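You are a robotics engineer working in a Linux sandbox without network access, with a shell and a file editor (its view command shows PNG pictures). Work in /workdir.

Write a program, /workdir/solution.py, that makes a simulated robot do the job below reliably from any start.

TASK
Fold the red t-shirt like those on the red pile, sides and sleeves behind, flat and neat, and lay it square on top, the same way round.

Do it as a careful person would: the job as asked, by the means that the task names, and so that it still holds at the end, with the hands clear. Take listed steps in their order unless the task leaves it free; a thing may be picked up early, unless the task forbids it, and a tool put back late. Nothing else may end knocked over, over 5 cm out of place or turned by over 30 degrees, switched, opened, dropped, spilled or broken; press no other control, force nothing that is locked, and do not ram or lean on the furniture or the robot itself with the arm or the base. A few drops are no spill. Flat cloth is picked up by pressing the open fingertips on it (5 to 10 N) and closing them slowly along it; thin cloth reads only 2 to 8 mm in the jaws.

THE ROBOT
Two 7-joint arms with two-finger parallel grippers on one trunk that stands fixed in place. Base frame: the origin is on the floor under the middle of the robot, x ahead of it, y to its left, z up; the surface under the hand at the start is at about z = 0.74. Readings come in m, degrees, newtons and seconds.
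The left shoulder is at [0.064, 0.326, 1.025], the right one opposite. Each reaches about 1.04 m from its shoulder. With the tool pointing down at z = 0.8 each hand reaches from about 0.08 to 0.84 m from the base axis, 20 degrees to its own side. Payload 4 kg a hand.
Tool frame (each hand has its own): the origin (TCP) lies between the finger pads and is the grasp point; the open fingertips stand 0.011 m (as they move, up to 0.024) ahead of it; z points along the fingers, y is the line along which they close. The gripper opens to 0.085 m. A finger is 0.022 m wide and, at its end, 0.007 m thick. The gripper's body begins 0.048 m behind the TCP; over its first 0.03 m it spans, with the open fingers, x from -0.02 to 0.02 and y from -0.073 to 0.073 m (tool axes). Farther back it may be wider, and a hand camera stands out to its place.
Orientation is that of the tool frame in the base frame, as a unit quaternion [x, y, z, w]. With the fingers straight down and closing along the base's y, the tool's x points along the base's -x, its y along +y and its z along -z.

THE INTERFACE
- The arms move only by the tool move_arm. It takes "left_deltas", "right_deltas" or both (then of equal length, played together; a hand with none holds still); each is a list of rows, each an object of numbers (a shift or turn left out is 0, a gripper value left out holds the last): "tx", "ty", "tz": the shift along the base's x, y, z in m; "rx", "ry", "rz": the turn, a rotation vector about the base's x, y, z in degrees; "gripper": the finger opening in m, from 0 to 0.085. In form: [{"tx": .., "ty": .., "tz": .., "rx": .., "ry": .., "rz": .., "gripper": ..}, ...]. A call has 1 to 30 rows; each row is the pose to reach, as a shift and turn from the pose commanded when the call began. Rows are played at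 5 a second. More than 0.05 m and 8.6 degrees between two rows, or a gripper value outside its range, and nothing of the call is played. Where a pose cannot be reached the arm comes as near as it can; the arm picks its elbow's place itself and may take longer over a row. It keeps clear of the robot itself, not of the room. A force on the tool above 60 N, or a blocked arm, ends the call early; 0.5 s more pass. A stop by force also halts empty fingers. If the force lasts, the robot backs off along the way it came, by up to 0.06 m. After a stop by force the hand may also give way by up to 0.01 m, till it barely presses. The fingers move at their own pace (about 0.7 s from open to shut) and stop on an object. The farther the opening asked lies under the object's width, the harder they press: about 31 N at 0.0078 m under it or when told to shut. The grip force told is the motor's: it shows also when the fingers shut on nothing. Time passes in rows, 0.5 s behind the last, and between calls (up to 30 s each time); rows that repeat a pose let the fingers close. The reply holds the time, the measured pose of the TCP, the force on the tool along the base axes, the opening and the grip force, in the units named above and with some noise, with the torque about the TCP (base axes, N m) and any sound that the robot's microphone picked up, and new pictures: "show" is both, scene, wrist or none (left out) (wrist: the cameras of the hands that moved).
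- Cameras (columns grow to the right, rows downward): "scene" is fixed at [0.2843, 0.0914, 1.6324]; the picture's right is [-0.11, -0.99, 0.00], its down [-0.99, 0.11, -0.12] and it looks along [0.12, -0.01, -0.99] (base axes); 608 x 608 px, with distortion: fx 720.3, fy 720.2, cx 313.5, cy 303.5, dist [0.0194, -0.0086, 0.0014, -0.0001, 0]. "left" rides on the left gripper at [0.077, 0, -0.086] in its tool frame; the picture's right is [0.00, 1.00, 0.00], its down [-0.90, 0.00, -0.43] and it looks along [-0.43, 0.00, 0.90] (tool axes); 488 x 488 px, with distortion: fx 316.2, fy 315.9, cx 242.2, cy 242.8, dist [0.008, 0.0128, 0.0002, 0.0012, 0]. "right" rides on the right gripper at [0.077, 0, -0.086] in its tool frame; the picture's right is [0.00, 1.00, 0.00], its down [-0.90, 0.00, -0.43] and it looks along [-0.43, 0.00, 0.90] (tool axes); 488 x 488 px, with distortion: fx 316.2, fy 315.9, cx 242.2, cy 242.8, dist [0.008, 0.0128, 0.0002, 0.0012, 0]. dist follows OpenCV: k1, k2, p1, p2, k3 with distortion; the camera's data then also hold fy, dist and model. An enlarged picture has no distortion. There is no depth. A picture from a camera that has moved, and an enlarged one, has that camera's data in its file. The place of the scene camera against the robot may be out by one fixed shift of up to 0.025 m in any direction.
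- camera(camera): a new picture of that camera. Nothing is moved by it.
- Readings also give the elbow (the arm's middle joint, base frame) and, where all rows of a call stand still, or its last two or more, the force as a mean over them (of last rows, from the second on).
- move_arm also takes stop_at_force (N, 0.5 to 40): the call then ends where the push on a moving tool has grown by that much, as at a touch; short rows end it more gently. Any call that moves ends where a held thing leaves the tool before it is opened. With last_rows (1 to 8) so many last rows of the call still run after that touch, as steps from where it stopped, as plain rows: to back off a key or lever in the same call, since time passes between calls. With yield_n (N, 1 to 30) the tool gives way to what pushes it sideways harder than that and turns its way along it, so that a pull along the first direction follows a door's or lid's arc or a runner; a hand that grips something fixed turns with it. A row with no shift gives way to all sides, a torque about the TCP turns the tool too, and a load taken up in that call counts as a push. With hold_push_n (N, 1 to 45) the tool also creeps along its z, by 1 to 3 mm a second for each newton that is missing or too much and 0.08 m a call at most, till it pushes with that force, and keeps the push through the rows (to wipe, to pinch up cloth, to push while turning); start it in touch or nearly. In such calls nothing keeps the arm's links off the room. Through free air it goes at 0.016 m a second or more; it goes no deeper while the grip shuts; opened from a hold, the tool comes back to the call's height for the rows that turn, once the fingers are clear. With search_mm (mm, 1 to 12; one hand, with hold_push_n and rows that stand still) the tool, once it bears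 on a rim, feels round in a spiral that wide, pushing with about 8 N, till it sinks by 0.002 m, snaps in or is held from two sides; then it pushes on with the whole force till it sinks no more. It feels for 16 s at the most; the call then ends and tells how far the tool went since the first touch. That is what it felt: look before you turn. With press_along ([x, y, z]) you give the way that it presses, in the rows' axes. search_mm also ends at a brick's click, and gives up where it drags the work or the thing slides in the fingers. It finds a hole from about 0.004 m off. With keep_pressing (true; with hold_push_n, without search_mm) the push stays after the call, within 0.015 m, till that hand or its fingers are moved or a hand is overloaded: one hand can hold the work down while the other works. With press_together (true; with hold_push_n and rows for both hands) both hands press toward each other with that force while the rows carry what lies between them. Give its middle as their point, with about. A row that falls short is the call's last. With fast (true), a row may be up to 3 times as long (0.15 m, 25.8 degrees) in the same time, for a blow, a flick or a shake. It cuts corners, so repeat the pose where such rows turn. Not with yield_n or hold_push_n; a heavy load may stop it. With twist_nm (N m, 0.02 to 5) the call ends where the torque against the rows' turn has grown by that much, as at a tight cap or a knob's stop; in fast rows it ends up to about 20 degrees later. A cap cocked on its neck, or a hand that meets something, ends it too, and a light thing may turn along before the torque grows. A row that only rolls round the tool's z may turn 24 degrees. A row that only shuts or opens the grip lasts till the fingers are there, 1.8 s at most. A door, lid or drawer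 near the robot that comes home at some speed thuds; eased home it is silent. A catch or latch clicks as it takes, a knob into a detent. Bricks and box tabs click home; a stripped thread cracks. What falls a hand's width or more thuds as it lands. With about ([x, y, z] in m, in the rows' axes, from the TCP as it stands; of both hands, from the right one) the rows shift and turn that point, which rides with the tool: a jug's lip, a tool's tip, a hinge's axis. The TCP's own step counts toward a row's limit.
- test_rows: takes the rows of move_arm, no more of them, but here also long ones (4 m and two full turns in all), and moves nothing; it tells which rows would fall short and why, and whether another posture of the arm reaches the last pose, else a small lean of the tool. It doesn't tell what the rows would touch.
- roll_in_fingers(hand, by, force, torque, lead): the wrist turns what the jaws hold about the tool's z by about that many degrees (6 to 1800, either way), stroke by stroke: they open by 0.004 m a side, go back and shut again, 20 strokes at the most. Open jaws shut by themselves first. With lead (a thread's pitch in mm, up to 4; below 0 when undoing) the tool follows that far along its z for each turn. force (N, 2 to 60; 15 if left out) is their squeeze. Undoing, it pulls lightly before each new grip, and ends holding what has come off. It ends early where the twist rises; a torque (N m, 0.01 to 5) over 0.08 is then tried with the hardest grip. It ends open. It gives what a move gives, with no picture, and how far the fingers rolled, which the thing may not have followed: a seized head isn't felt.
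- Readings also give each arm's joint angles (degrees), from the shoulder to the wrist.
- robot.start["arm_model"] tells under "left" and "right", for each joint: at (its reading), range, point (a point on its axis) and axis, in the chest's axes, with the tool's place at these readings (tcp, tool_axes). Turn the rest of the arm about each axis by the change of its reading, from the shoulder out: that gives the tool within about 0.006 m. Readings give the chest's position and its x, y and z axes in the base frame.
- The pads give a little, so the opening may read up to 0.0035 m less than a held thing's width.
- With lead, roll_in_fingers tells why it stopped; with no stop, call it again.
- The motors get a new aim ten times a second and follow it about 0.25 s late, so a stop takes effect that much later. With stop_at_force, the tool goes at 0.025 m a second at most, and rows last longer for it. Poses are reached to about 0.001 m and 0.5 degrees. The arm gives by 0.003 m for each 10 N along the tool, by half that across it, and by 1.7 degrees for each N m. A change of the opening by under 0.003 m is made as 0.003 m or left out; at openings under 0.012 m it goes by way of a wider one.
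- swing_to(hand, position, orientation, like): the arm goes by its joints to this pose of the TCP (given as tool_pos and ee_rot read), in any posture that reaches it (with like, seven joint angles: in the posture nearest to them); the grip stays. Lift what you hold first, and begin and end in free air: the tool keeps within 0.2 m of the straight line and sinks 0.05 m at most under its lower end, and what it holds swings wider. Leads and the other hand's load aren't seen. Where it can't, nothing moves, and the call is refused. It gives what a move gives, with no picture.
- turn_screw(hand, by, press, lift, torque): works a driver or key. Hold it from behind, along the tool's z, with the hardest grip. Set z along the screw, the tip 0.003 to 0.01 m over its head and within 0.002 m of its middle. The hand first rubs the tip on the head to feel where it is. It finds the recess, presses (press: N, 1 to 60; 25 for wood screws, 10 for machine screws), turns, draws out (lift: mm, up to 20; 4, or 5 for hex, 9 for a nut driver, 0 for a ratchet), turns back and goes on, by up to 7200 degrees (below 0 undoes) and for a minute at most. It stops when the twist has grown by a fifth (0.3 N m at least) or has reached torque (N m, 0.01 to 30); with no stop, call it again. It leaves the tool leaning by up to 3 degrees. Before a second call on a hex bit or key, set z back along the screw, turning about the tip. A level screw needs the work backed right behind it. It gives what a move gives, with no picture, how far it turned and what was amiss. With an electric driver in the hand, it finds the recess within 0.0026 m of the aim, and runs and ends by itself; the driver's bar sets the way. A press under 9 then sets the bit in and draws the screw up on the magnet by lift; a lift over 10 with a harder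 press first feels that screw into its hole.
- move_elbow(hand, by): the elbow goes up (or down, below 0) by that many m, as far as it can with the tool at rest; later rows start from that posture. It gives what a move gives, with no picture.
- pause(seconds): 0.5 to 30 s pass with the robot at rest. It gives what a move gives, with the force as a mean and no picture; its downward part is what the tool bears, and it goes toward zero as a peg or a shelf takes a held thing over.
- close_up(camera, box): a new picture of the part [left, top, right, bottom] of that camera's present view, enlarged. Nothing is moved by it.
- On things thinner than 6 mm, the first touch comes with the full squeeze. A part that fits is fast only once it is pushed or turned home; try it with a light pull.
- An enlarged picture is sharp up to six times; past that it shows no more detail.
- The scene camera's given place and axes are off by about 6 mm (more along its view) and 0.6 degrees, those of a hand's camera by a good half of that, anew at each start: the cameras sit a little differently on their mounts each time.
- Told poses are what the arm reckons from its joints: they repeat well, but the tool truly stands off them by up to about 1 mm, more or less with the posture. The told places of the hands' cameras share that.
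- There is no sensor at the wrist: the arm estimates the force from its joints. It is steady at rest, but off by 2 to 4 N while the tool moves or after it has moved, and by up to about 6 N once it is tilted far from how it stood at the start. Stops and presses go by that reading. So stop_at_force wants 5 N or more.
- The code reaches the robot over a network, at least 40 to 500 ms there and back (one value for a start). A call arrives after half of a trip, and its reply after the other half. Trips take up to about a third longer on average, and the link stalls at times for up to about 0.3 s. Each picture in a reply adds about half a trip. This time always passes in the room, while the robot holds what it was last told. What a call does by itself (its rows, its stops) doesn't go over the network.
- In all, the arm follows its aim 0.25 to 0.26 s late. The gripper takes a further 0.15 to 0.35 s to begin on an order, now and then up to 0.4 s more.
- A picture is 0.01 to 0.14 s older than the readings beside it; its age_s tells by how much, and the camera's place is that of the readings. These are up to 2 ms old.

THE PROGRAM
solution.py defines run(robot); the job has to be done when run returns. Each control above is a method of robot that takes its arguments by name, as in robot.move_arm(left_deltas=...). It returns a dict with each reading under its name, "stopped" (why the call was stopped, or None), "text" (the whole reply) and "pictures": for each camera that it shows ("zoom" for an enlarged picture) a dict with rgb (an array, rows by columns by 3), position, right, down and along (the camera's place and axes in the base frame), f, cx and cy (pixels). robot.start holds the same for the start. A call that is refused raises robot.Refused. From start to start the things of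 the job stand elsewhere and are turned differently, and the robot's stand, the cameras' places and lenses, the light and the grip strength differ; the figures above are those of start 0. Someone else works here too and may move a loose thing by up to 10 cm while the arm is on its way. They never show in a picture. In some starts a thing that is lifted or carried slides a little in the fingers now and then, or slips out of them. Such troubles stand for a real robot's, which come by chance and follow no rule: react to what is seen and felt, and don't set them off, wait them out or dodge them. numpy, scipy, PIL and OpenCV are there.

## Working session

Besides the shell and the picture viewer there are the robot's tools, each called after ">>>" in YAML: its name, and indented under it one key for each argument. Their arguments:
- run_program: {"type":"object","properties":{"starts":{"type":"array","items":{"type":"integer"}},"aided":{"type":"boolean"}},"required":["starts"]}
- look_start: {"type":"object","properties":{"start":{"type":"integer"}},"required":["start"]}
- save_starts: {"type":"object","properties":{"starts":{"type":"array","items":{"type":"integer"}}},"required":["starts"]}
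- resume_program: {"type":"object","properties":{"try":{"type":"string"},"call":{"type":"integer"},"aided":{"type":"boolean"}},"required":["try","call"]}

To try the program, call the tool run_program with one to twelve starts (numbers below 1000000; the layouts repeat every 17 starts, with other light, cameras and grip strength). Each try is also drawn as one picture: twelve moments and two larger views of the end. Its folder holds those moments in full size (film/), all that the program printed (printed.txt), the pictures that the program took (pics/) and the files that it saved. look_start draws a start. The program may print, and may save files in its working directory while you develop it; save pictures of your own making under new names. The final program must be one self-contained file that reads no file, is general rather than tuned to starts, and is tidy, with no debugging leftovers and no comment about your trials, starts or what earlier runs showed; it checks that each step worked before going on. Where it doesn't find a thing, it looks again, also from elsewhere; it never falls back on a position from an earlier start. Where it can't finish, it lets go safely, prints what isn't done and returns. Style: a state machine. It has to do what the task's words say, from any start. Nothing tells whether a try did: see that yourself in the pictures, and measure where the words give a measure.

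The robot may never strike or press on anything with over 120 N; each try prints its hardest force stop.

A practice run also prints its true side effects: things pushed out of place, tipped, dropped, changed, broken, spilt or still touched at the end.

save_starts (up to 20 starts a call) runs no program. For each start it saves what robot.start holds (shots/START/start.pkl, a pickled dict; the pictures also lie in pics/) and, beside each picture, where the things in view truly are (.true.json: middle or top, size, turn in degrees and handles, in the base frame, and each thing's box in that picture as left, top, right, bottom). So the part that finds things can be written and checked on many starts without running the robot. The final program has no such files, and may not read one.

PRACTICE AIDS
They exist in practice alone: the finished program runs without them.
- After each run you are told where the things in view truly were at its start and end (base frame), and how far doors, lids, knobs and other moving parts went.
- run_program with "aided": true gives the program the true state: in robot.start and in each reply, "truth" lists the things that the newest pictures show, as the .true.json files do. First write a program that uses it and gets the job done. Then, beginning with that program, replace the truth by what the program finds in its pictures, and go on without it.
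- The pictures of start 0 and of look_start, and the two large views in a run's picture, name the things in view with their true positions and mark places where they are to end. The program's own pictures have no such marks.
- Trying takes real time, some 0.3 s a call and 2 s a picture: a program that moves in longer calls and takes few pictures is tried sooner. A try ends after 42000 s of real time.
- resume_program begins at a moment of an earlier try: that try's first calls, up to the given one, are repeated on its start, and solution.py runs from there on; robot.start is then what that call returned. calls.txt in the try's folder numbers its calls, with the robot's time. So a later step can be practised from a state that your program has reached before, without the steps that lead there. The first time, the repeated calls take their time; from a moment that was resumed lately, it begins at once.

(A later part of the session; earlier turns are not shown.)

View /workdir/dev/m0.png

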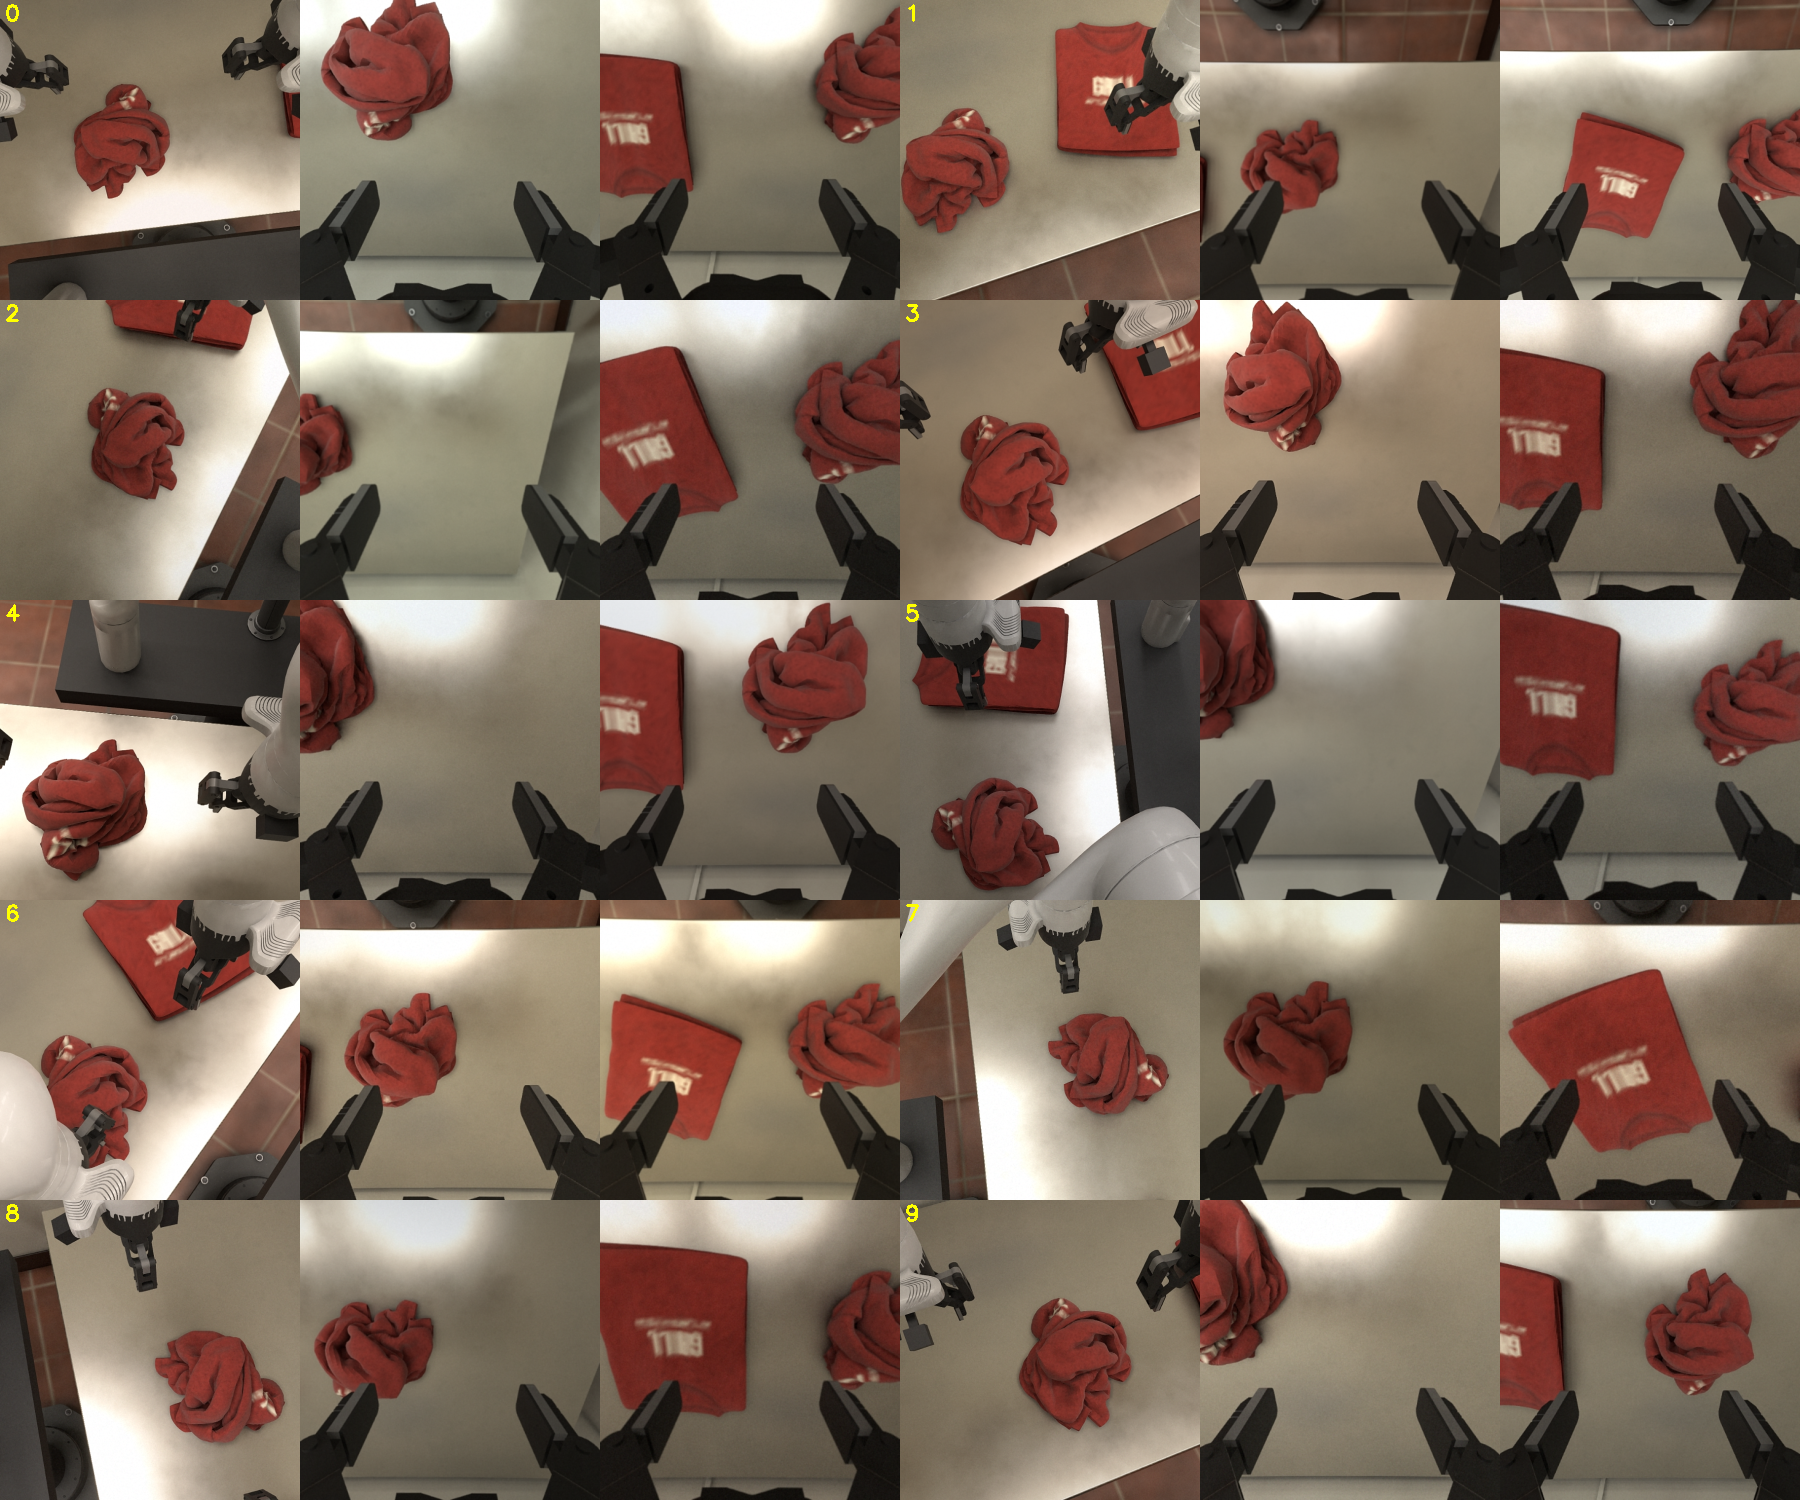

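View /workdir/dev/m1.png

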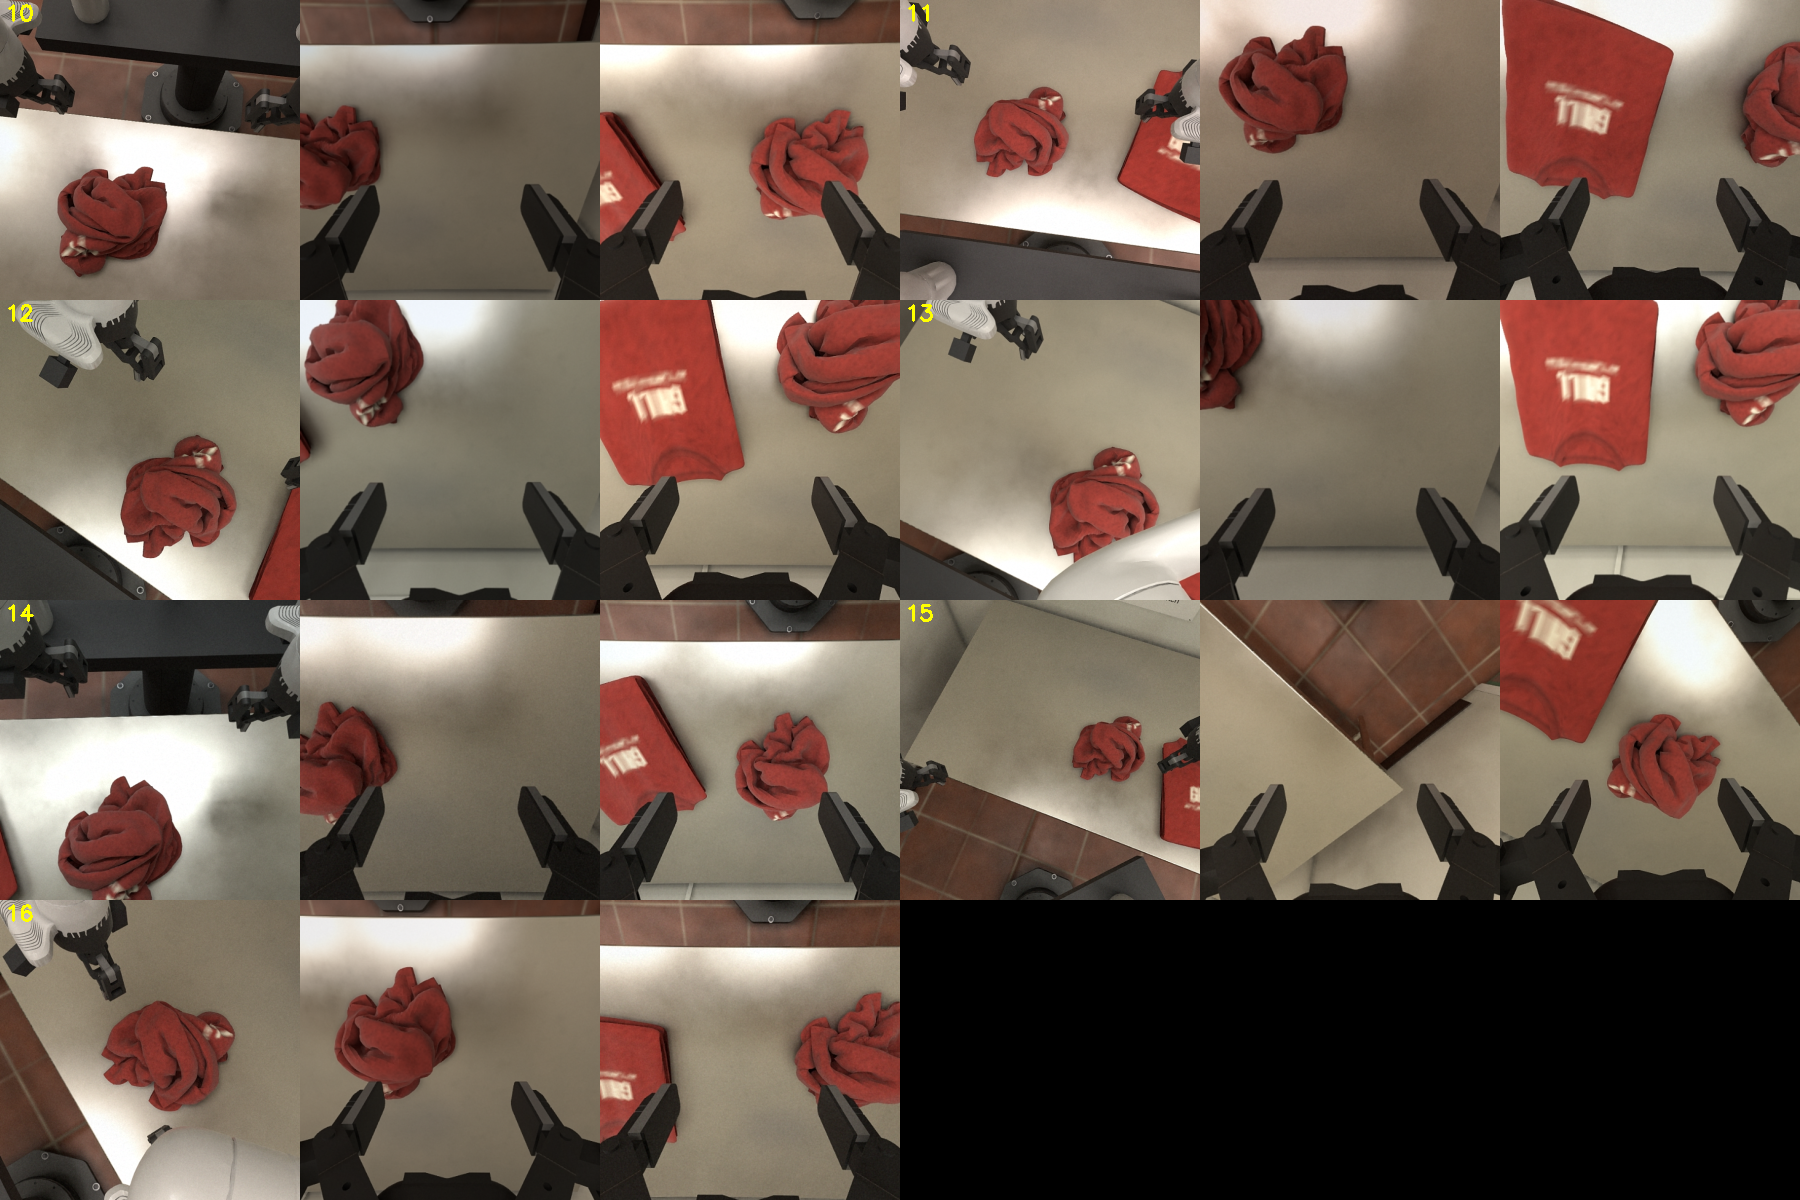

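```bash
cd /workdir; python3 -c "
import json,glob
for i in range(17):
    s={}
    for f in glob.glob(f'shots/{i}/pics/*.true.json'):
        for t in json.load(open(f))['things']:
            s[(t['name'],t['centre'][2])]=t
    print(i)
    for k,t in s.items(): print('   ',{a:b for a,b in t.items() if a not in('box','corners')})
"
```

```text
0
    {'name': 'red t-shirt', 'centre': [0.426, 0.16, 0.781], 'top_z': 0.881, 'own_corners': [[0.292, 0.21, 0.742], [0.427, 0.179, 0.741], [0.337, 0.086, 0.743], [0.36, 0.242, 0.741]], 'lies_open': 0.13, 'neck': [0.567, 0.145, 0.749]}
1
    {'name': 'red t-shirt', 'centre': [0.609, 0.198, 0.781], 'top_z': 0.881, 'own_corners': [[0.485, 0.27, 0.742], [0.613, 0.217, 0.741], [0.508, 0.141, 0.743], [0.558, 0.29, 0.741]], 'lies_open': 0.13, 'neck': [0.744, 0.159, 0.749]}
    {'name': 'folded red t-shirt', 'centre': [0.704, -0.206, 0.769], 'size': [0.286, 0.372, 0.02], 'yaw': -108.0, 'tilt': 0, 'foot_top_z': [0.76, 0.779]}
2
    {'name': 'red t-shirt', 'centre': [0.509, -0.376, 0.781], 'top_z': 0.881, 'own_corners': [[0.381, -0.311, 0.742], [0.512, -0.357, 0.741], [0.412, -0.439, 0.743], [0.452, -0.287, 0.741]], 'lies_open': 0.13, 'neck': [0.646, -0.407, 0.749]}
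    {'name': 'folded red t-shirt', 'centre': [0.589, -0.77, 0.769], 'size': [0.286, 0.372, 0.02], 'yaw': -73.0, 'tilt': 0, 'foot_top_z': [0.76, 0.779]}
    {'name': 'folded red t-shirt', 'centre': [0.593, -0.776, 0.749], 'size': [0.286, 0.372, 0.02], 'yaw': -75.0, 'tilt': 0, 'foot_top_z': [0.736, 0.762]}
3
    {'name': 'red t-shirt', 'centre': [0.41, 0.039, 0.781], 'top_z': 0.881, 'own_corners': [[0.268, 0.024, 0.742], [0.403, 0.056, 0.741], [0.363, -0.066, 0.743], [0.315, 0.083, 0.741]], 'lies_open': 0.13, 'neck': [0.543, 0.087, 0.749]}
    {'name': 'folded red t-shirt', 'centre': [0.536, -0.39, 0.769], 'size': [0.286, 0.372, 0.02], 'yaw': -96.0, 'tilt': 0, 'foot_top_z': [0.76, 0.779]}
    {'name': 'folded red t-shirt', 'centre': [0.54, -0.403, 0.749], 'size': [0.286, 0.372, 0.02], 'yaw': -99.0, 'tilt': 0, 'foot_top_z': [0.736, 0.762]}
4
    {'name': 'red t-shirt', 'centre': [0.413, -0.352, 0.781], 'top_z': 0.881, 'own_corners': [[0.275, -0.313, 0.742], [0.412, -0.333, 0.741], [0.33, -0.433, 0.743], [0.34, -0.276, 0.741]], 'lies_open': 0.13, 'neck': [0.554, -0.356, 0.749]}
    {'name': 'folded red t-shirt', 'centre': [0.491, -0.733, 0.769], 'size': [0.286, 0.372, 0.02], 'yaw': -97.0, 'tilt': 0, 'foot_top_z': [0.76, 0.779]}
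    {'name': 'folded red t-shirt', 'centre': [0.494, -0.744, 0.749], 'size': [0.286, 0.372, 0.02], 'yaw': -100.0, 'tilt': 0, 'foot_top_z': [0.736, 0.762]}
5
    {'name': 'red t-shirt', 'centre': [0.486, 0.143, 0.781], 'top_z': 0.881, 'own_corners': [[0.352, 0.193, 0.742], [0.487, 0.162, 0.741], [0.397, 0.07, 0.743], [0.421, 0.225, 0.741]], 'lies_open': 0.13, 'neck': [0.626, 0.127, 0.749]}
    {'name': 'folded red t-shirt', 'centre': [0.488, -0.279, 0.769], 'size': [0.286, 0.372, 0.02], 'yaw': -97.0, 'tilt': 0, 'foot_top_z': [0.76, 0.779]}
    {'name': 'folded red t-shirt', 'centre': [0.491, -0.291, 0.749], 'size': [0.286, 0.372, 0.02], 'yaw': -100.0, 'tilt': 0, 'foot_top_z': [0.736, 0.762]}
6
    {'name': 'red t-shirt', 'centre': [0.549, 0.065, 0.781], 'top_z': 0.881, 'own_corners': [[0.42, 0.127, 0.742], [0.552, 0.084, 0.741], [0.453, 0.0, 0.743], [0.491, 0.153, 0.741]], 'lies_open': 0.13, 'neck': [0.687, 0.037, 0.749]}
    {'name': 'folded red t-shirt', 'centre': [0.657, -0.333, 0.769], 'size': [0.286, 0.372, 0.02], 'yaw': -110.0, 'tilt': 0, 'foot_top_z': [0.76, 0.779]}
    {'name': 'folded red t-shirt', 'centre': [0.656, -0.333, 0.749], 'size': [0.286, 0.372, 0.02], 'yaw': -112.0, 'tilt': 0, 'foot_top_z': [0.736, 0.762]}
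7
    {'name': 'red t-shirt', 'centre': [0.56, 0.465, 0.781], 'top_z': 0.881, 'own_corners': [[0.44, 0.544, 0.742], [0.565, 0.483, 0.741], [0.456, 0.414, 0.743], [0.514, 0.56, 0.741]], 'lies_open': 0.13, 'neck': [0.693, 0.419, 0.749]}
    {'name': 'folded red t-shirt', 'centre': [0.525, -0.012, 0.769], 'size': [0.286, 0.372, 0.02], 'yaw': -68.0, 'tilt': 0, 'foot_top_z': [0.76, 0.779]}
    {'name': 'folded red t-shirt', 'centre': [0.529, -0.024, 0.749], 'size': [0.286, 0.372, 0.02], 'yaw': -71.0, 'tilt': 0, 'foot_top_z': [0.736, 0.762]}
8
    {'name': 'red t-shirt', 'centre': [0.546, 0.017, 0.781], 'top_z': 0.881, 'own_corners': [[0.439, 0.112, 0.742], [0.554, 0.034, 0.741], [0.436, -0.02, 0.743], [0.514, 0.117, 0.741]], 'lies_open': 0.13, 'neck': [0.671, -0.049, 0.749]}
    {'name': 'folded red t-shirt', 'centre': [0.584, -0.385, 0.769], 'size': [0.286, 0.372, 0.02], 'yaw': -92.0, 'tilt': 0, 'foot_top_z': [0.76, 0.779]}
    {'name': 'folded red t-shirt', 'centre': [0.589, -0.396, 0.749], 'size': [0.286, 0.372, 0.02], 'yaw': -94.0, 'tilt': 0, 'foot_top_z': [0.736, 0.762]}
9
    {'name': 'red t-shirt', 'centre': [0.499, -0.104, 0.781], 'top_z': 0.881, 'own_corners': [[0.355, -0.098, 0.742], [0.493, -0.086, 0.741], [0.436, -0.201, 0.743], [0.411, -0.046, 0.741]], 'lies_open': 0.13, 'neck': [0.637, -0.076, 0.749]}
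10
    {'name': 'red t-shirt', 'centre': [0.592, -0.201, 0.781], 'top_z': 0.881, 'own_corners': [[0.475, -0.118, 0.742], [0.598, -0.183, 0.741], [0.487, -0.249, 0.743], [0.55, -0.104, 0.741]], 'lies_open': 0.13, 'neck': [0.724, -0.252, 0.749]}
11
    {'name': 'red t-shirt', 'centre': [0.451, 0.17, 0.781], 'top_z': 0.881, 'own_corners': [[0.335, 0.254, 0.742], [0.457, 0.188, 0.741], [0.346, 0.123, 0.743], [0.409, 0.267, 0.741]], 'lies_open': 0.13, 'neck': [0.583, 0.119, 0.749]}
    {'name': 'folded red t-shirt', 'centre': [0.488, -0.253, 0.769], 'size': [0.286, 0.372, 0.02], 'yaw': -106.0, 'tilt': 0, 'foot_top_z': [0.76, 0.779]}
    {'name': 'folded red t-shirt', 'centre': [0.488, -0.254, 0.749], 'size': [0.286, 0.372, 0.02], 'yaw': -108.0, 'tilt': 0, 'foot_top_z': [0.736, 0.762]}
12
    {'name': 'red t-shirt', 'centre': [0.391, -0.118, 0.781], 'top_z': 0.881, 'own_corners': [[0.248, -0.122, 0.742], [0.384, -0.1, 0.741], [0.336, -0.22, 0.743], [0.299, -0.067, 0.741]], 'lies_open': 0.13, 'neck': [0.526, -0.08, 0.749]}
    {'name': 'folded red t-shirt', 'centre': [0.487, -0.45, 0.769], 'size': [0.286, 0.372, 0.02], 'yaw': -80.0, 'tilt': 0, 'foot_top_z': [0.76, 0.779]}
    {'name': 'folded red t-shirt', 'centre': [0.491, -0.449, 0.749], 'size': [0.286, 0.372, 0.02], 'yaw': -83.0, 'tilt': 0, 'foot_top_z': [0.736, 0.762]}
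13
    {'name': 'red t-shirt', 'centre': [0.424, -0.223, 0.781], 'top_z': 0.881, 'own_corners': [[0.28, -0.219, 0.742], [0.418, -0.205, 0.741], [0.362, -0.321, 0.743], [0.335, -0.166, 0.741]], 'lies_open': 0.13, 'neck': [0.561, -0.193, 0.749]}
    {'name': 'folded red t-shirt', 'centre': [0.497, -0.558, 0.769], 'size': [0.286, 0.372, 0.02], 'yaw': -96.0, 'tilt': 0, 'foot_top_z': [0.76, 0.779]}
    {'name': 'folded red t-shirt', 'centre': [0.501, -0.572, 0.749], 'size': [0.286, 0.372, 0.02], 'yaw': -98.0, 'tilt': 0, 'foot_top_z': [0.736, 0.762]}
14
    {'name': 'red t-shirt', 'centre': [0.59, -0.126, 0.781], 'top_z': 0.881, 'own_corners': [[0.447, -0.117, 0.742], [0.586, -0.108, 0.741], [0.526, -0.222, 0.743], [0.504, -0.066, 0.741]], 'lies_open': 0.13, 'neck': [0.729, -0.101, 0.749]}
15
    {'name': 'red t-shirt', 'centre': [0.516, -0.534, 0.781], 'top_z': 0.881, 'own_corners': [[0.471, -0.397, 0.742], [0.531, -0.523, 0.741], [0.403, -0.509, 0.743], [0.539, -0.431, 0.741]], 'lies_open': 0.13, 'neck': [0.59, -0.653, 0.749]}
    {'name': 'folded red t-shirt', 'centre': [0.26, -0.743, 0.769], 'size': [0.286, 0.372, 0.02], 'yaw': -122.0, 'tilt': 0, 'foot_top_z': [0.76, 0.779]}
    {'name': 'folded red t-shirt', 'centre': [0.262, -0.747, 0.749], 'size': [0.286, 0.372, 0.02], 'yaw': -125.0, 'tilt': 0, 'foot_top_z': [0.736, 0.762]}
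16
    {'name': 'red t-shirt', 'centre': [0.575, 0.111, 0.781], 'top_z': 0.881, 'own_corners': [[0.437, 0.149, 0.742], [0.574, 0.13, 0.741], [0.492, 0.03, 0.743], [0.502, 0.187, 0.741]], 'lies_open': 0.13, 'neck': [0.716, 0.107, 0.749]}
```

```bash
cd /workdir; cat > dev/lib.py <<'E'
import time, pickle, os
import numpy as np, cv2
from scipy.spatial.transform import Rotation as Rot, Slerp
HANDS=('left','right')
DOWN=Rot.from_quat([0,1,0,0])
def down(yaw=0,pitch=0,roll=0):
    """fingers down; pitch>0 swings the fingers toward +x, roll>0 toward +y, then yaw about z"""
    return Rot.from_euler('z',yaw,degrees=True)*Rot.from_euler('x',roll,degrees=True)*Rot.from_euler('y',-pitch,degrees=True)*DOWN
class Bot:
    def __init__(s,robot):
        s.r=robot; s.st=dict(robot.start); s.n=0; s.t0=time.time()
    def upd(s,rep):
        s.st.update(rep); return rep
    def pos(s,h): return np.array(s.st[h+'_tool_pos'],float)
    def rot(s,h): return Rot.from_quat(s.st[h+'_ee_rot'])
    def log(s,tag=''):
        print(f"[{s.st['time_s']:.1f} {time.time()-s.t0:.0f}s] {tag}",*[f"{h[0]} {np.round(s.pos(h),3)} w{s.st[h+'_width']:.4f} F{s.st[h+'_contact_force']} g{s.st[h+'_grip_force']}" for h in HANDS],s.st.get('stopped'),flush=True)
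    def play(s,paths,**kw):
        """paths: hand -> list of (pos,rot,grip)"""
        n=max(len(p) for p in paths.values())
        for a in range(0,n,30):
            args={}
            for h,p in paths.items():
                p=p+[p[-1]]*(n-len(p)); rows=[]
                p0,r0=s.pos(h),s.rot(h)
                for q,r,g in p[a:a+30]:
                    d=np.asarray(q)-p0; v=(r*r0.inv()).as_rotvec(degrees=True)
                    row=dict(zip(('tx','ty','tz','rx','ry','rz'),map(float,[*d,*v])))
                    if g is not None: row['gripper']=float(g)
                    rows.append(row)
                args[h+'_deltas']=rows
            rep=s.upd(s.r.move_arm(**args,**kw))
            if rep['stopped']: print('STOP',rep['stopped']); break
        return rep
    def go(s,step=0.045,turn=8,hold=0,**kw):
        goals={h:kw.pop(h) for h in HANDS if h in kw}
        goals={h:(g if isinstance(g,list) else [g]) for h,g in goals.items()}
        cur={h:(s.pos(h),s.rot(h)) for h in goals}; paths={h:[] for h in goals}
        for k in range(max(map(len,goals.values()))):
            nx={}
            for h,g in goals.items():
                g=g[min(k,len(g)-1)]; g=tuple(g)+(None,)*(3-len(g))
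                nx[h]=(cur[h][0] if g[0] is None else np.array(g[0],float),cur[h][1] if g[1] is None else g[1],g[2])
            n=max(1,*[int(np.ceil(max(np.linalg.norm(nx[h][0]-cur[h][0])/step,np.degrees((nx[h][1]*cur[h][1].inv()).magnitude())/turn))) for h in goals])
            for h in goals:
                v=(nx[h][1]*cur[h][1].inv()).as_rotvec()
                for i in range(1,n+1):
                    paths[h].append((cur[h][0]+(nx[h][0]-cur[h][0])*i/n,Rot.from_rotvec(v*i/n)*cur[h][1],nx[h][2]))
                cur[h]=nx[h][:2]
        for h in paths: paths[h]+=[paths[h][-1]]*hold
        return s.play(paths,**kw)
    def cam(s,c,tag=None):
        rep=s.r.camera(camera=c); p=rep['pictures'][c]
        if tag: pickle.dump(p,open(f'{tag}_{c}.pkl','wb'))
        if 'truth' in rep: print('truth',[{k:v for k,v in t.items() if k not in('box',)} for t in (rep['truth']['things'] if isinstance(rep['truth'],dict) else rep['truth']) if t['name']=='red t-shirt'])
        return p
E
cat > dev/e1.py <<'E'
def run(robot):
    b=Bot(robot); print(os.getcwd(), [k for k in robot.start]); b.log('start')
    b.go(left=([0.35,0.45,1.3],down(0,-15)),right=([0.35,-0.35,1.3],down(0,-15)),show='both'); b.log('up')
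    print(b.st['text'])
    b.go(left=([0.55,0.145,0.95],down(0,0)),show='wrist'); b.log('above')
    b.go(left=([0.55,0.145,0.80],down(0,0),0.06)); b.log('above')
    b.go(left=([0.55,0.145,0.745],down(0,0)),stop_at_force=6); b.log('touch')
    b.go(left=(None,None,0.0),show='wrist'); b.log('closed')
    b.go(left=([0.5,0.145,1.15],down(0,0)),show='both'); b.log('lift')
    b.go(left=([0.5,0.2,1.58],down(0,70)),right=([0.4,-0.4,1.2],down(90,60))); b.log('lift')
    b.cam('right');b.cam('scene');b.log('end')
E
cat dev/lib.py dev/e1.py > solution.py
```

```text
(no output)
```

>>> run_program:
  starts: [0]
  aided: true

```text
start 0: the program ran to its end; ended at 19 s after 9 calls; force stops 0; side effects: st tee is still touched; picture: runs/003_start0/film.png
truly, at the start (base frame, m): red t-shirt middle [0.426, 0.16, 0.781], its own corners (two of the hem, then the upper outer ends) [[0.292, 0.21, 0.742], [0.427, 0.179, 0.741], [0.337, 0.086, 0.743], [0.36, 0.242, 0.741]], the middle of its top edge [0.567, 0.145, 0.749], 13% lying open
truly, at the end (base frame, m): red t-shirt middle [0.489, 0.187, 1.257], its own corners (two of the hem, then the upper outer ends) [[0.412, 0.198, 0.946], [0.529, 0.131, 0.949], [0.499, 0.214, 1.207], [0.514, 0.259, 1.184]], the middle of its top edge [0.513, 0.193, 1.508], 8% lying open
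ce: [1.0, 2.3, 0.2]
right_moment: [-0.28, 0.32, 0.01]
right_width: 0.0852
right_grip_force: 0.2
right_joint angles: [1.6, 12.1, -13.1, 59.9, 0.3, 117.1, 165.4]
right_elbow: [0.147, -0.3331, 1.437]
right hand out of reach, approached as far as the arm can: row 6 (row 6: joint 6 at its end (1 is at the shoulder); short by 0.039 m and 2.0 degrees)
left joints allow a turn about the tool's z of: [0.0, -360.0]
right joints allow a turn about the tool's z of: [350.0, -10.0]
chest position: [0.0, -0.0, 1.0246]
chest axes: [[1.0, 0.0, 0.0], [0.0, 1.0, 0.0], [0.0, 0.0, 1.0]]
[5.2 18s] above l [0.55  0.145 0.949] w0.0852 F[1.5, 3.5, -0.3] g0.1 r [ 0.386 -0.256  1.23 ] w0.0852 F[1.3, 0.8, -0.2] g0.1 None
[6.6 30s] above l [0.55  0.144 0.801] w0.0604 F[1.5, 0.4, 1.0] g0.1 r [ 0.386 -0.256  1.23 ] w0.0852 F[1.7, 1.5, -0.3] g0.0 None
STOP stopped in row 2 (left hand): the force on the tool changed by as much as was asked; the commanded pose now lies on the row's line, as far along as the tool got
[9.3 101s] touch l [0.551 0.146 0.764] w0.0604 F[2.6, 2.2, 3.1] g0.6 r [ 0.386 -0.256  1.23 ] w0.0852 F[1.3, 1.1, -0.4] g0.1 stopped in row 2 (left hand): the force on the tool changed by as much as was asked; the commanded pose now lies on the row's line, as far along as the tool got
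[12.1 176s] closed l [0.551 0.146 0.768] w0.0072 F[0.7, 1.8, 7.7] g26.1 r [ 0.386 -0.256  1.23 ] w0.0852 F[1.5, 1.1, -0.6] g0.0 None
[14.7 258s] lift l [0.498 0.144 1.146] w0.0067 F[2.7, 1.5, -2.9] g25.0 r [ 0.386 -0.256  1.23 ] w0.0852 F[0.8, 1.2, 0.2] g0.2 None
[18.8 354s] lift l [0.5   0.192 1.518] w0.0067 F[2.9, 0.0, -2.0] g25.3 r [ 0.396 -0.366  1.206] w0.0852 F[1.6, -0.9, 0.3] g0.1 None
truth [{'name': 'red t-shirt', 'centre': [0.492, 0.187, 1.257], 'corners': [[0.618, 0.171, 1.235], [0.487, 0.289, 1.179], [0.392, 0.221, 1.243], [0.581, 0.122, 1.129]], 'top_z': 1.524, 'own_corners': [[0.424, 0.198, 0.944], [0.542, 0.135, 0.949], [0.504, 0.213, 1.207], [0.514, 0.263, 1.185]], 'lies_open': 0.08, 'neck': [0.513, 0.193, 1.508]}]
truth [{'name': 'red t-shirt', 'centre': [0.489, 0.187, 1.257], 'corners': [[0.616, 0.168, 1.233], [0.485, 0.284, 1.178], [0.391, 0.22, 1.243], [0.575, 0.119, 1.127]], 'top_z': 1.524, 'own_corners': [[0.415, 0.199, 0.946], [0.532, 0.134, 0.949], [0.501, 0.214, 1.207], [0.514, 0.258, 1.184]], 'lies_open': 0.08, 'neck': [0.513, 0.193, 1.508]}]
[18.8 361s] end l [0.5   0.192 1.518] w0.0067 F[2.9, 0.0, -2.0] g25.3 r [ 0.396 -0.366  1.206] w0.0852 F[1.6, -0.9, 0.3] g0.1 None
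```

View /workdir/runs/003_start0/film.png

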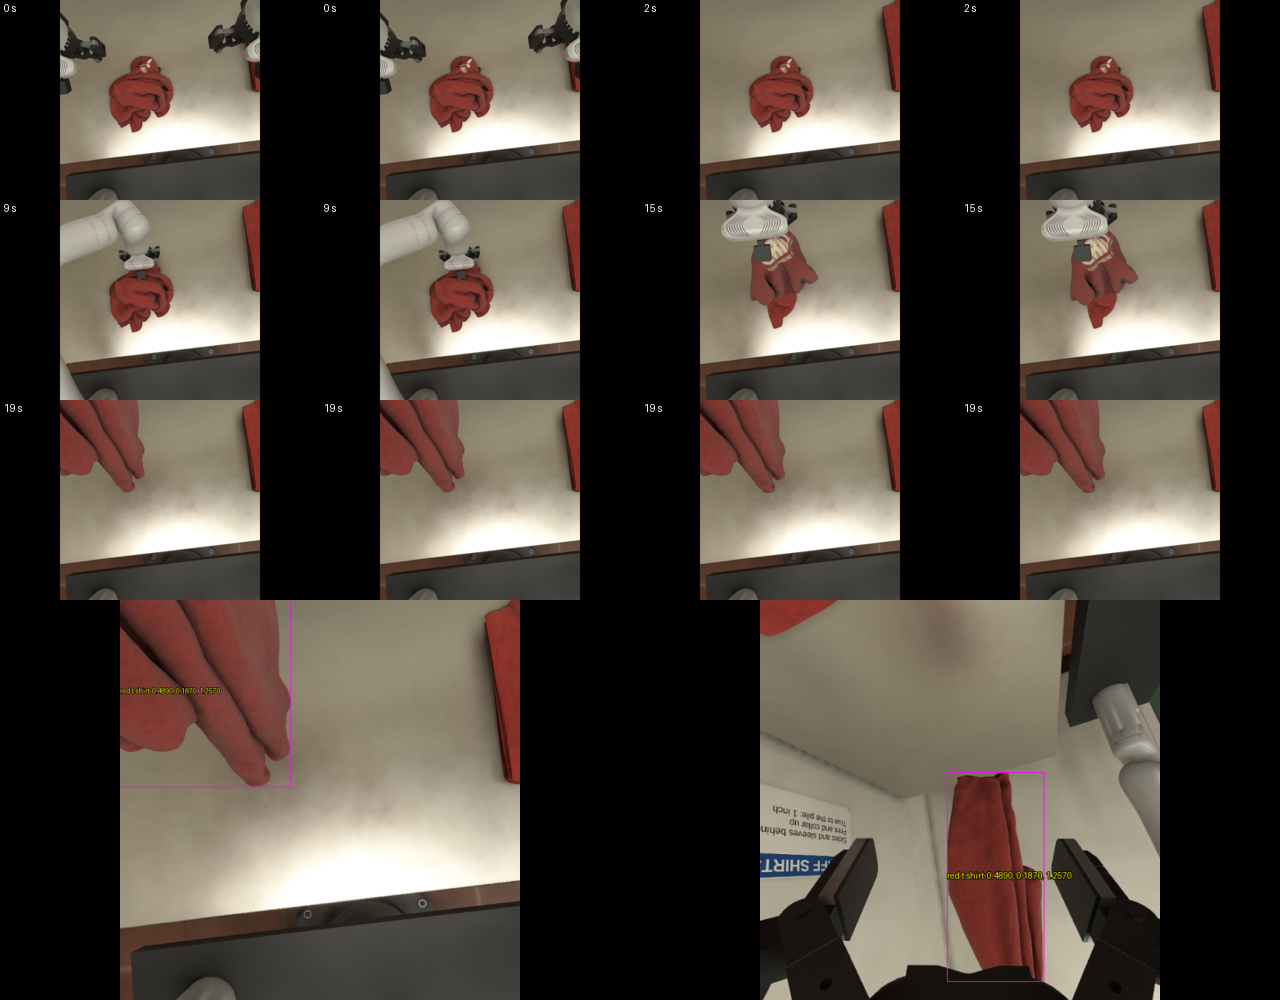

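```bash
cd /workdir; ls -R runs/003_start0; cat runs/003_start0/calls.txt; head -30 runs/003_start0/printed.txt
```

```text
runs/003_start0:
calls.txt
film
film.png
pics
printed.txt
solution.py

runs/003_start0/film:
00_0s.png
01_0s.png
02_2s.png
03_2s.png
04_9s.png
05_9s.png
06_15s.png
07_15s.png
08_19s.png
09_19s.png
10_19s.png
11_19s.png

runs/003_start0/pics:
000_left.json
000_left.png
000_right.json
000_right.png
000_scene.json
000_scene.png
001_left.json
001_left.png
001_right.json
001_right.png
001_scene.json
001_scene.png
002_left.json
002_left.png
006_left.json
006_left.png
007_left.json
007_left.png
007_scene.json
007_scene.png
009_right.json
009_right.png
010_scene.json
010_scene.png
1 2.4 s move_arm
2 5.2 s move_arm
3 6.6 s move_arm
4 9.3 s move_arm
5 12.1 s move_arm
6 14.7 s move_arm
7 18.8 s move_arm
8 18.9 s camera
9 19.1 s camera
/workdir/runs/003_start0 ['stopped', 'text', 'time_s', 'left_tool_pos', 'left_ee_rot', 'left_contact_force', 'left_moment', 'left_width', 'left_grip_force', 'left_joint angles', 'left_elbow', 'right_tool_pos', 'right_ee_rot', 'right_contact_force', 'right_moment', 'right_width', 'right_grip_force', 'right_joint angles', 'right_elbow', 'chest position', 'chest axes', 'truth', 'pictures', 'arm_model']
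[0.0 0s] start l [0.47  0.272 1.079] w0.0852 F[0.0, 0.0, 0.0] g0.0 r [ 0.451 -0.09   1.112] w0.0852 F[0.0, 0.0, 0.0] g0.0 None
[2.4 10s] up l [0.39  0.389 1.225] w0.0852 F[1.0, -0.2, -2.2] g0.2 r [ 0.386 -0.256  1.23 ] w0.0852 F[1.0, 2.3, 0.2] g0.2 None
time_s: 2.4
left_tool_pos: [0.3899, 0.3891, 1.2249]
left_ee_rot: [-0.002, 0.997, -0.001, -0.077]
left_contact_force: [1.0, -0.2, -2.2]
left_moment: [-0.12, -0.02, -0.12]
left_width: 0.0852
left_grip_force: 0.2
left_joint angles: [125.8, -17.2, 115.1, 63.1, 15.6, 117.4, 175.2]
left_elbow: [0.141, 0.4181, 1.428]
left hand out of reach, approached as far as the arm can: row 6 (row 6: joint 6, 7 at its end (1 is at the shoulder); short by 0.028 m and 2.0 degrees)
right_tool_pos: [0.3861, -0.2557, 1.2301]
right_ee_rot: [0.001, 0.997, 0.002, -0.079]
right_contact_force: [1.0, 2.3, 0.2]
right_moment: [-0.28, 0.32, 0.01]
right_width: 0.0852
right_grip_force: 0.2
right_joint angles: [1.6, 12.1, -13.1, 59.9, 0.3, 117.1, 165.4]
right_elbow: [0.147, -0.3331, 1.437]
right hand out of reach, approached as far as the arm can: row 6 (row 6: joint 6 at its end (1 is at the shoulder); short by 0.039 m and 2.0 degrees)
left joints allow a turn about the tool's z of: [0.0, -360.0]
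right joints allow a turn about the tool's z of: [350.0, -10.0]
chest position: [0.0, -0.0, 1.0246]
chest axes: [[1.0, 0.0, 0.0], [0.0, 1.0, 0.0], [0.0, 0.0, 1.0]]
[5.2 18s] above l [0.55  0.145 0.949] w0.0852 F[1.5, 3.5, -0.3] g0.1 r [ 0.386 -0.256  1.23 ] w0.0852 F[1.3, 0.8, -0.2] g0.1 None
[6.6 30s] above l [0.55  0.144 0.801] w0.0604 F[1.5, 0.4, 1.0] g0.1 r [ 0.386 -0.256  1.23 ] w0.0852 F[1.7, 1.5, -0.3] g0.0 None
STOP stopped in row 2 (left hand): the force on the tool changed by as much as was asked; the commanded pose now lies on the row's line, as far along as the tool got
[9.3 101s] touch l [0.551 0.146 0.764] w0.0604 F[2.6, 2.2, 3.1] g0.6 r [ 0.386 -0.256  1.23 ] w0.0852 F[1.3, 1.1, -0.4] g0.1 stopped in row 2 (left hand): the force on the tool changed by as much as was asked; the commanded pose now lies on the row's line, as far along as the tool got
```

```bash
cd /workdir; cat > dev/grid.py <<'E'
import sys,numpy as np,cv2
from PIL import Image
out=sys.argv[1]; cols=int(sys.argv[2]); sz=int(sys.argv[3]); fs=sys.argv[4:]
ims=[]
for f in fs:
    im=np.array(Image.open(f).convert('RGB')); h,w=im.shape[:2]; s=sz/max(h,w)
    im=cv2.resize(im,None,fx=s,fy=s,interpolation=cv2.INTER_AREA if s<1 else cv2.INTER_CUBIC)
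    c=np.zeros((sz,sz,3),np.uint8); c[:im.shape[0],:im.shape[1]]=im[:sz,:sz]
    cv2.putText(c,'/'.join(f.split('/')[-3:]).replace('pics/','').replace('.png','').replace('runs/',''),(4,14),0,.45,(255,255,0),1); ims.append(c)
while len(ims)%cols: ims.append(ims[0]*0)
Image.fromarray(np.vstack([np.hstack(ims[i:i+cols]) for i in range(0,len(ims),cols)])).save(out)
E
R=runs/003_start0/pics; python3 dev/grid.py dev/g.png 3 600 $R/001_left.png $R/001_right.png $R/002_left.png $R/006_left.png $R/007_scene.png $R/009_right.png
```

```text
(no output)
```

View /workdir/dev/g.png

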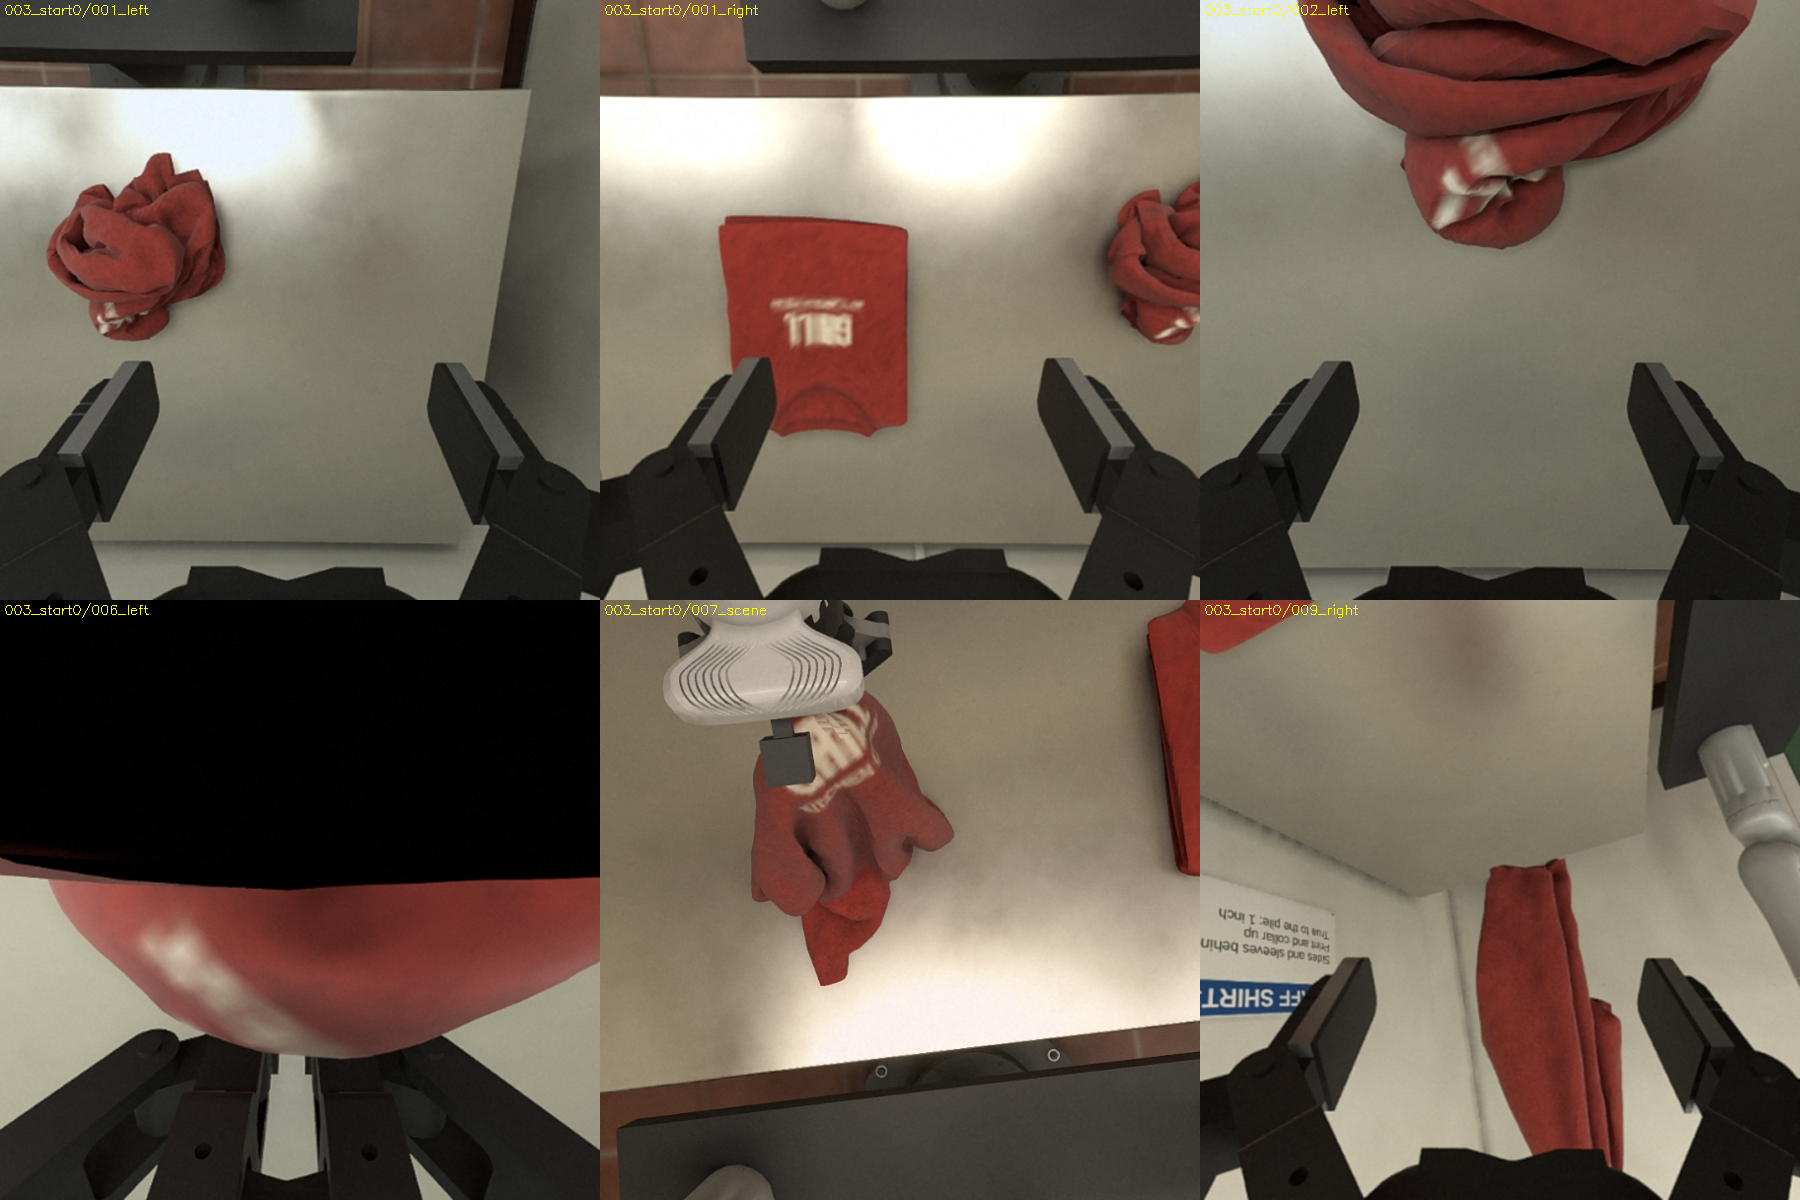

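```bash
cd /workdir; cat >> dev/lib.py <<'E'
def truth(rep,name='red t-shirt'):
    t=rep['truth']; t=t['things'] if isinstance(t,dict) else t
    return [x for x in t if x['name']==name][0]
def ori(yaw,pitch=0,az=0):
    """yaw about the finger axis first, then the fingers lean toward azimuth az"""
    ax=np.array([np.sin(np.radians(az)),-np.cos(np.radians(az)),0])
    return Rot.from_rotvec(ax*np.radians(pitch))*Rot.from_euler('z',yaw,degrees=True)*DOWN
def pt(b):
    try:
        t=truth(b.st); print('   T neck',t['neck'],'own',t['own_corners'],'c',t['centre'],'top',t['top_z'],'open',t['lies_open'],flush=True)
    except Exception as e: print('   T none')
E
cat > dev/e2.py <<'E'
def run(robot):
    b=Bot(robot); b.log('start')
    t=truth(b.st); neck=np.array(t['neck']); c=np.array(t['centre'])
    V={0.426:0,0.41:1,0.486:2,0.451:3,0.546:4,0.549:5}[t['centre'][0]]
    u=(neck-c)[:2]; u/=np.linalg.norm(u); a=np.degrees(np.arctan2(u[1],u[0]))
    yaw=a+(0 if V in(0,3) else 90); y0=0 if V in(0,3) else 90
    p=neck[:2]-u*0.02
    b.go(left=[([*p,0.95],ori(yaw),0.06),([*p,0.80],ori(yaw),0.06)],right=([0.42,-0.2,1.25],ori(-90,10))); b.log('above')
    b.go(left=([*p,0.775],ori(yaw))); b.log('near')
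    b.play({'left':[(b.pos('left'),b.rot('left'),g) for g in (0.06,0.06,0.06,0.045,0.03,0.015,0,0,0)]},hold_push_n=6); b.log('closed')
    Y=c[1]+0.05
    if V in (0,1,4):
        b.go(left=[([*p,1.0],ori(yaw)),([0.42,Y,1.42],ori(y0,50))],hold=2,show='scene'); b.log('lift'); pt(b)
        if V==4:
            q=b.pos('left'); r=b.rot('left')
            b.play({'left':[(q+[0,0,dz],r,None) for dz in (.1,0,.1,0,.1,0,0,0)]},fast=True,show='scene'); b.log('shake'); pt(b)
        b.go(left=[([0.3,Y,1.33],ori(y0,40)),([0.85,Y,0.8],ori(y0,30))]); b.log('laid')
        b.go(left=[(None,None,0.06),(None,None,0.06),(None,None,0.06),([0.85,Y,0.9],None),([0.45,Y+0.2,1.25],ori(90,10),0.085)],show='both'); b.log('open'); pt(b)
    else:
        b.go(left=[([*p,1.0],ori(yaw)),([0.8,Y,1.38],ori(y0,70))],hold=2,show='scene'); b.log('lift'); pt(b)
        if V==5:
            q=b.pos('left'); r=b.rot('left')
            b.play({'left':[(q+[0,0,dz],r,None) for dz in (.1,0,.1,0,.1,0,0,0)]},fast=True,show='scene'); b.log('shake'); pt(b)
        b.go(left=[([0.85,Y,1.3],ori(y0,65)),([0.3,Y,0.79],ori(y0,0))]); b.log('laid')
        b.go(left=[(None,None,0.06),(None,None,0.06),(None,None,0.06),([0.3,Y,0.9],None),([0.45,Y+0.2,1.25],ori(90,10),0.085)],show='both'); b.log('open'); pt(b)
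    b.go(left=([0.55,Y,1.15],ori(180,10)),show='wrist'); b.log('look'); pt(b)
E
sed -i "s/s.st.get('stopped'),flush=True)/(s.st.get('stopped') or '')[:60],'J',*[np.round(s.st[h+'_joint angles']).astype(int) for h in HANDS],[l[:200] for l in s.st['text'].split(chr(10)) if 'reach' in l or 'short' in l],flush=True)/" dev/lib.py
cat dev/lib.py dev/e2.py > solution.py; python3 -c "import solution"
```

```text
(no output)
```

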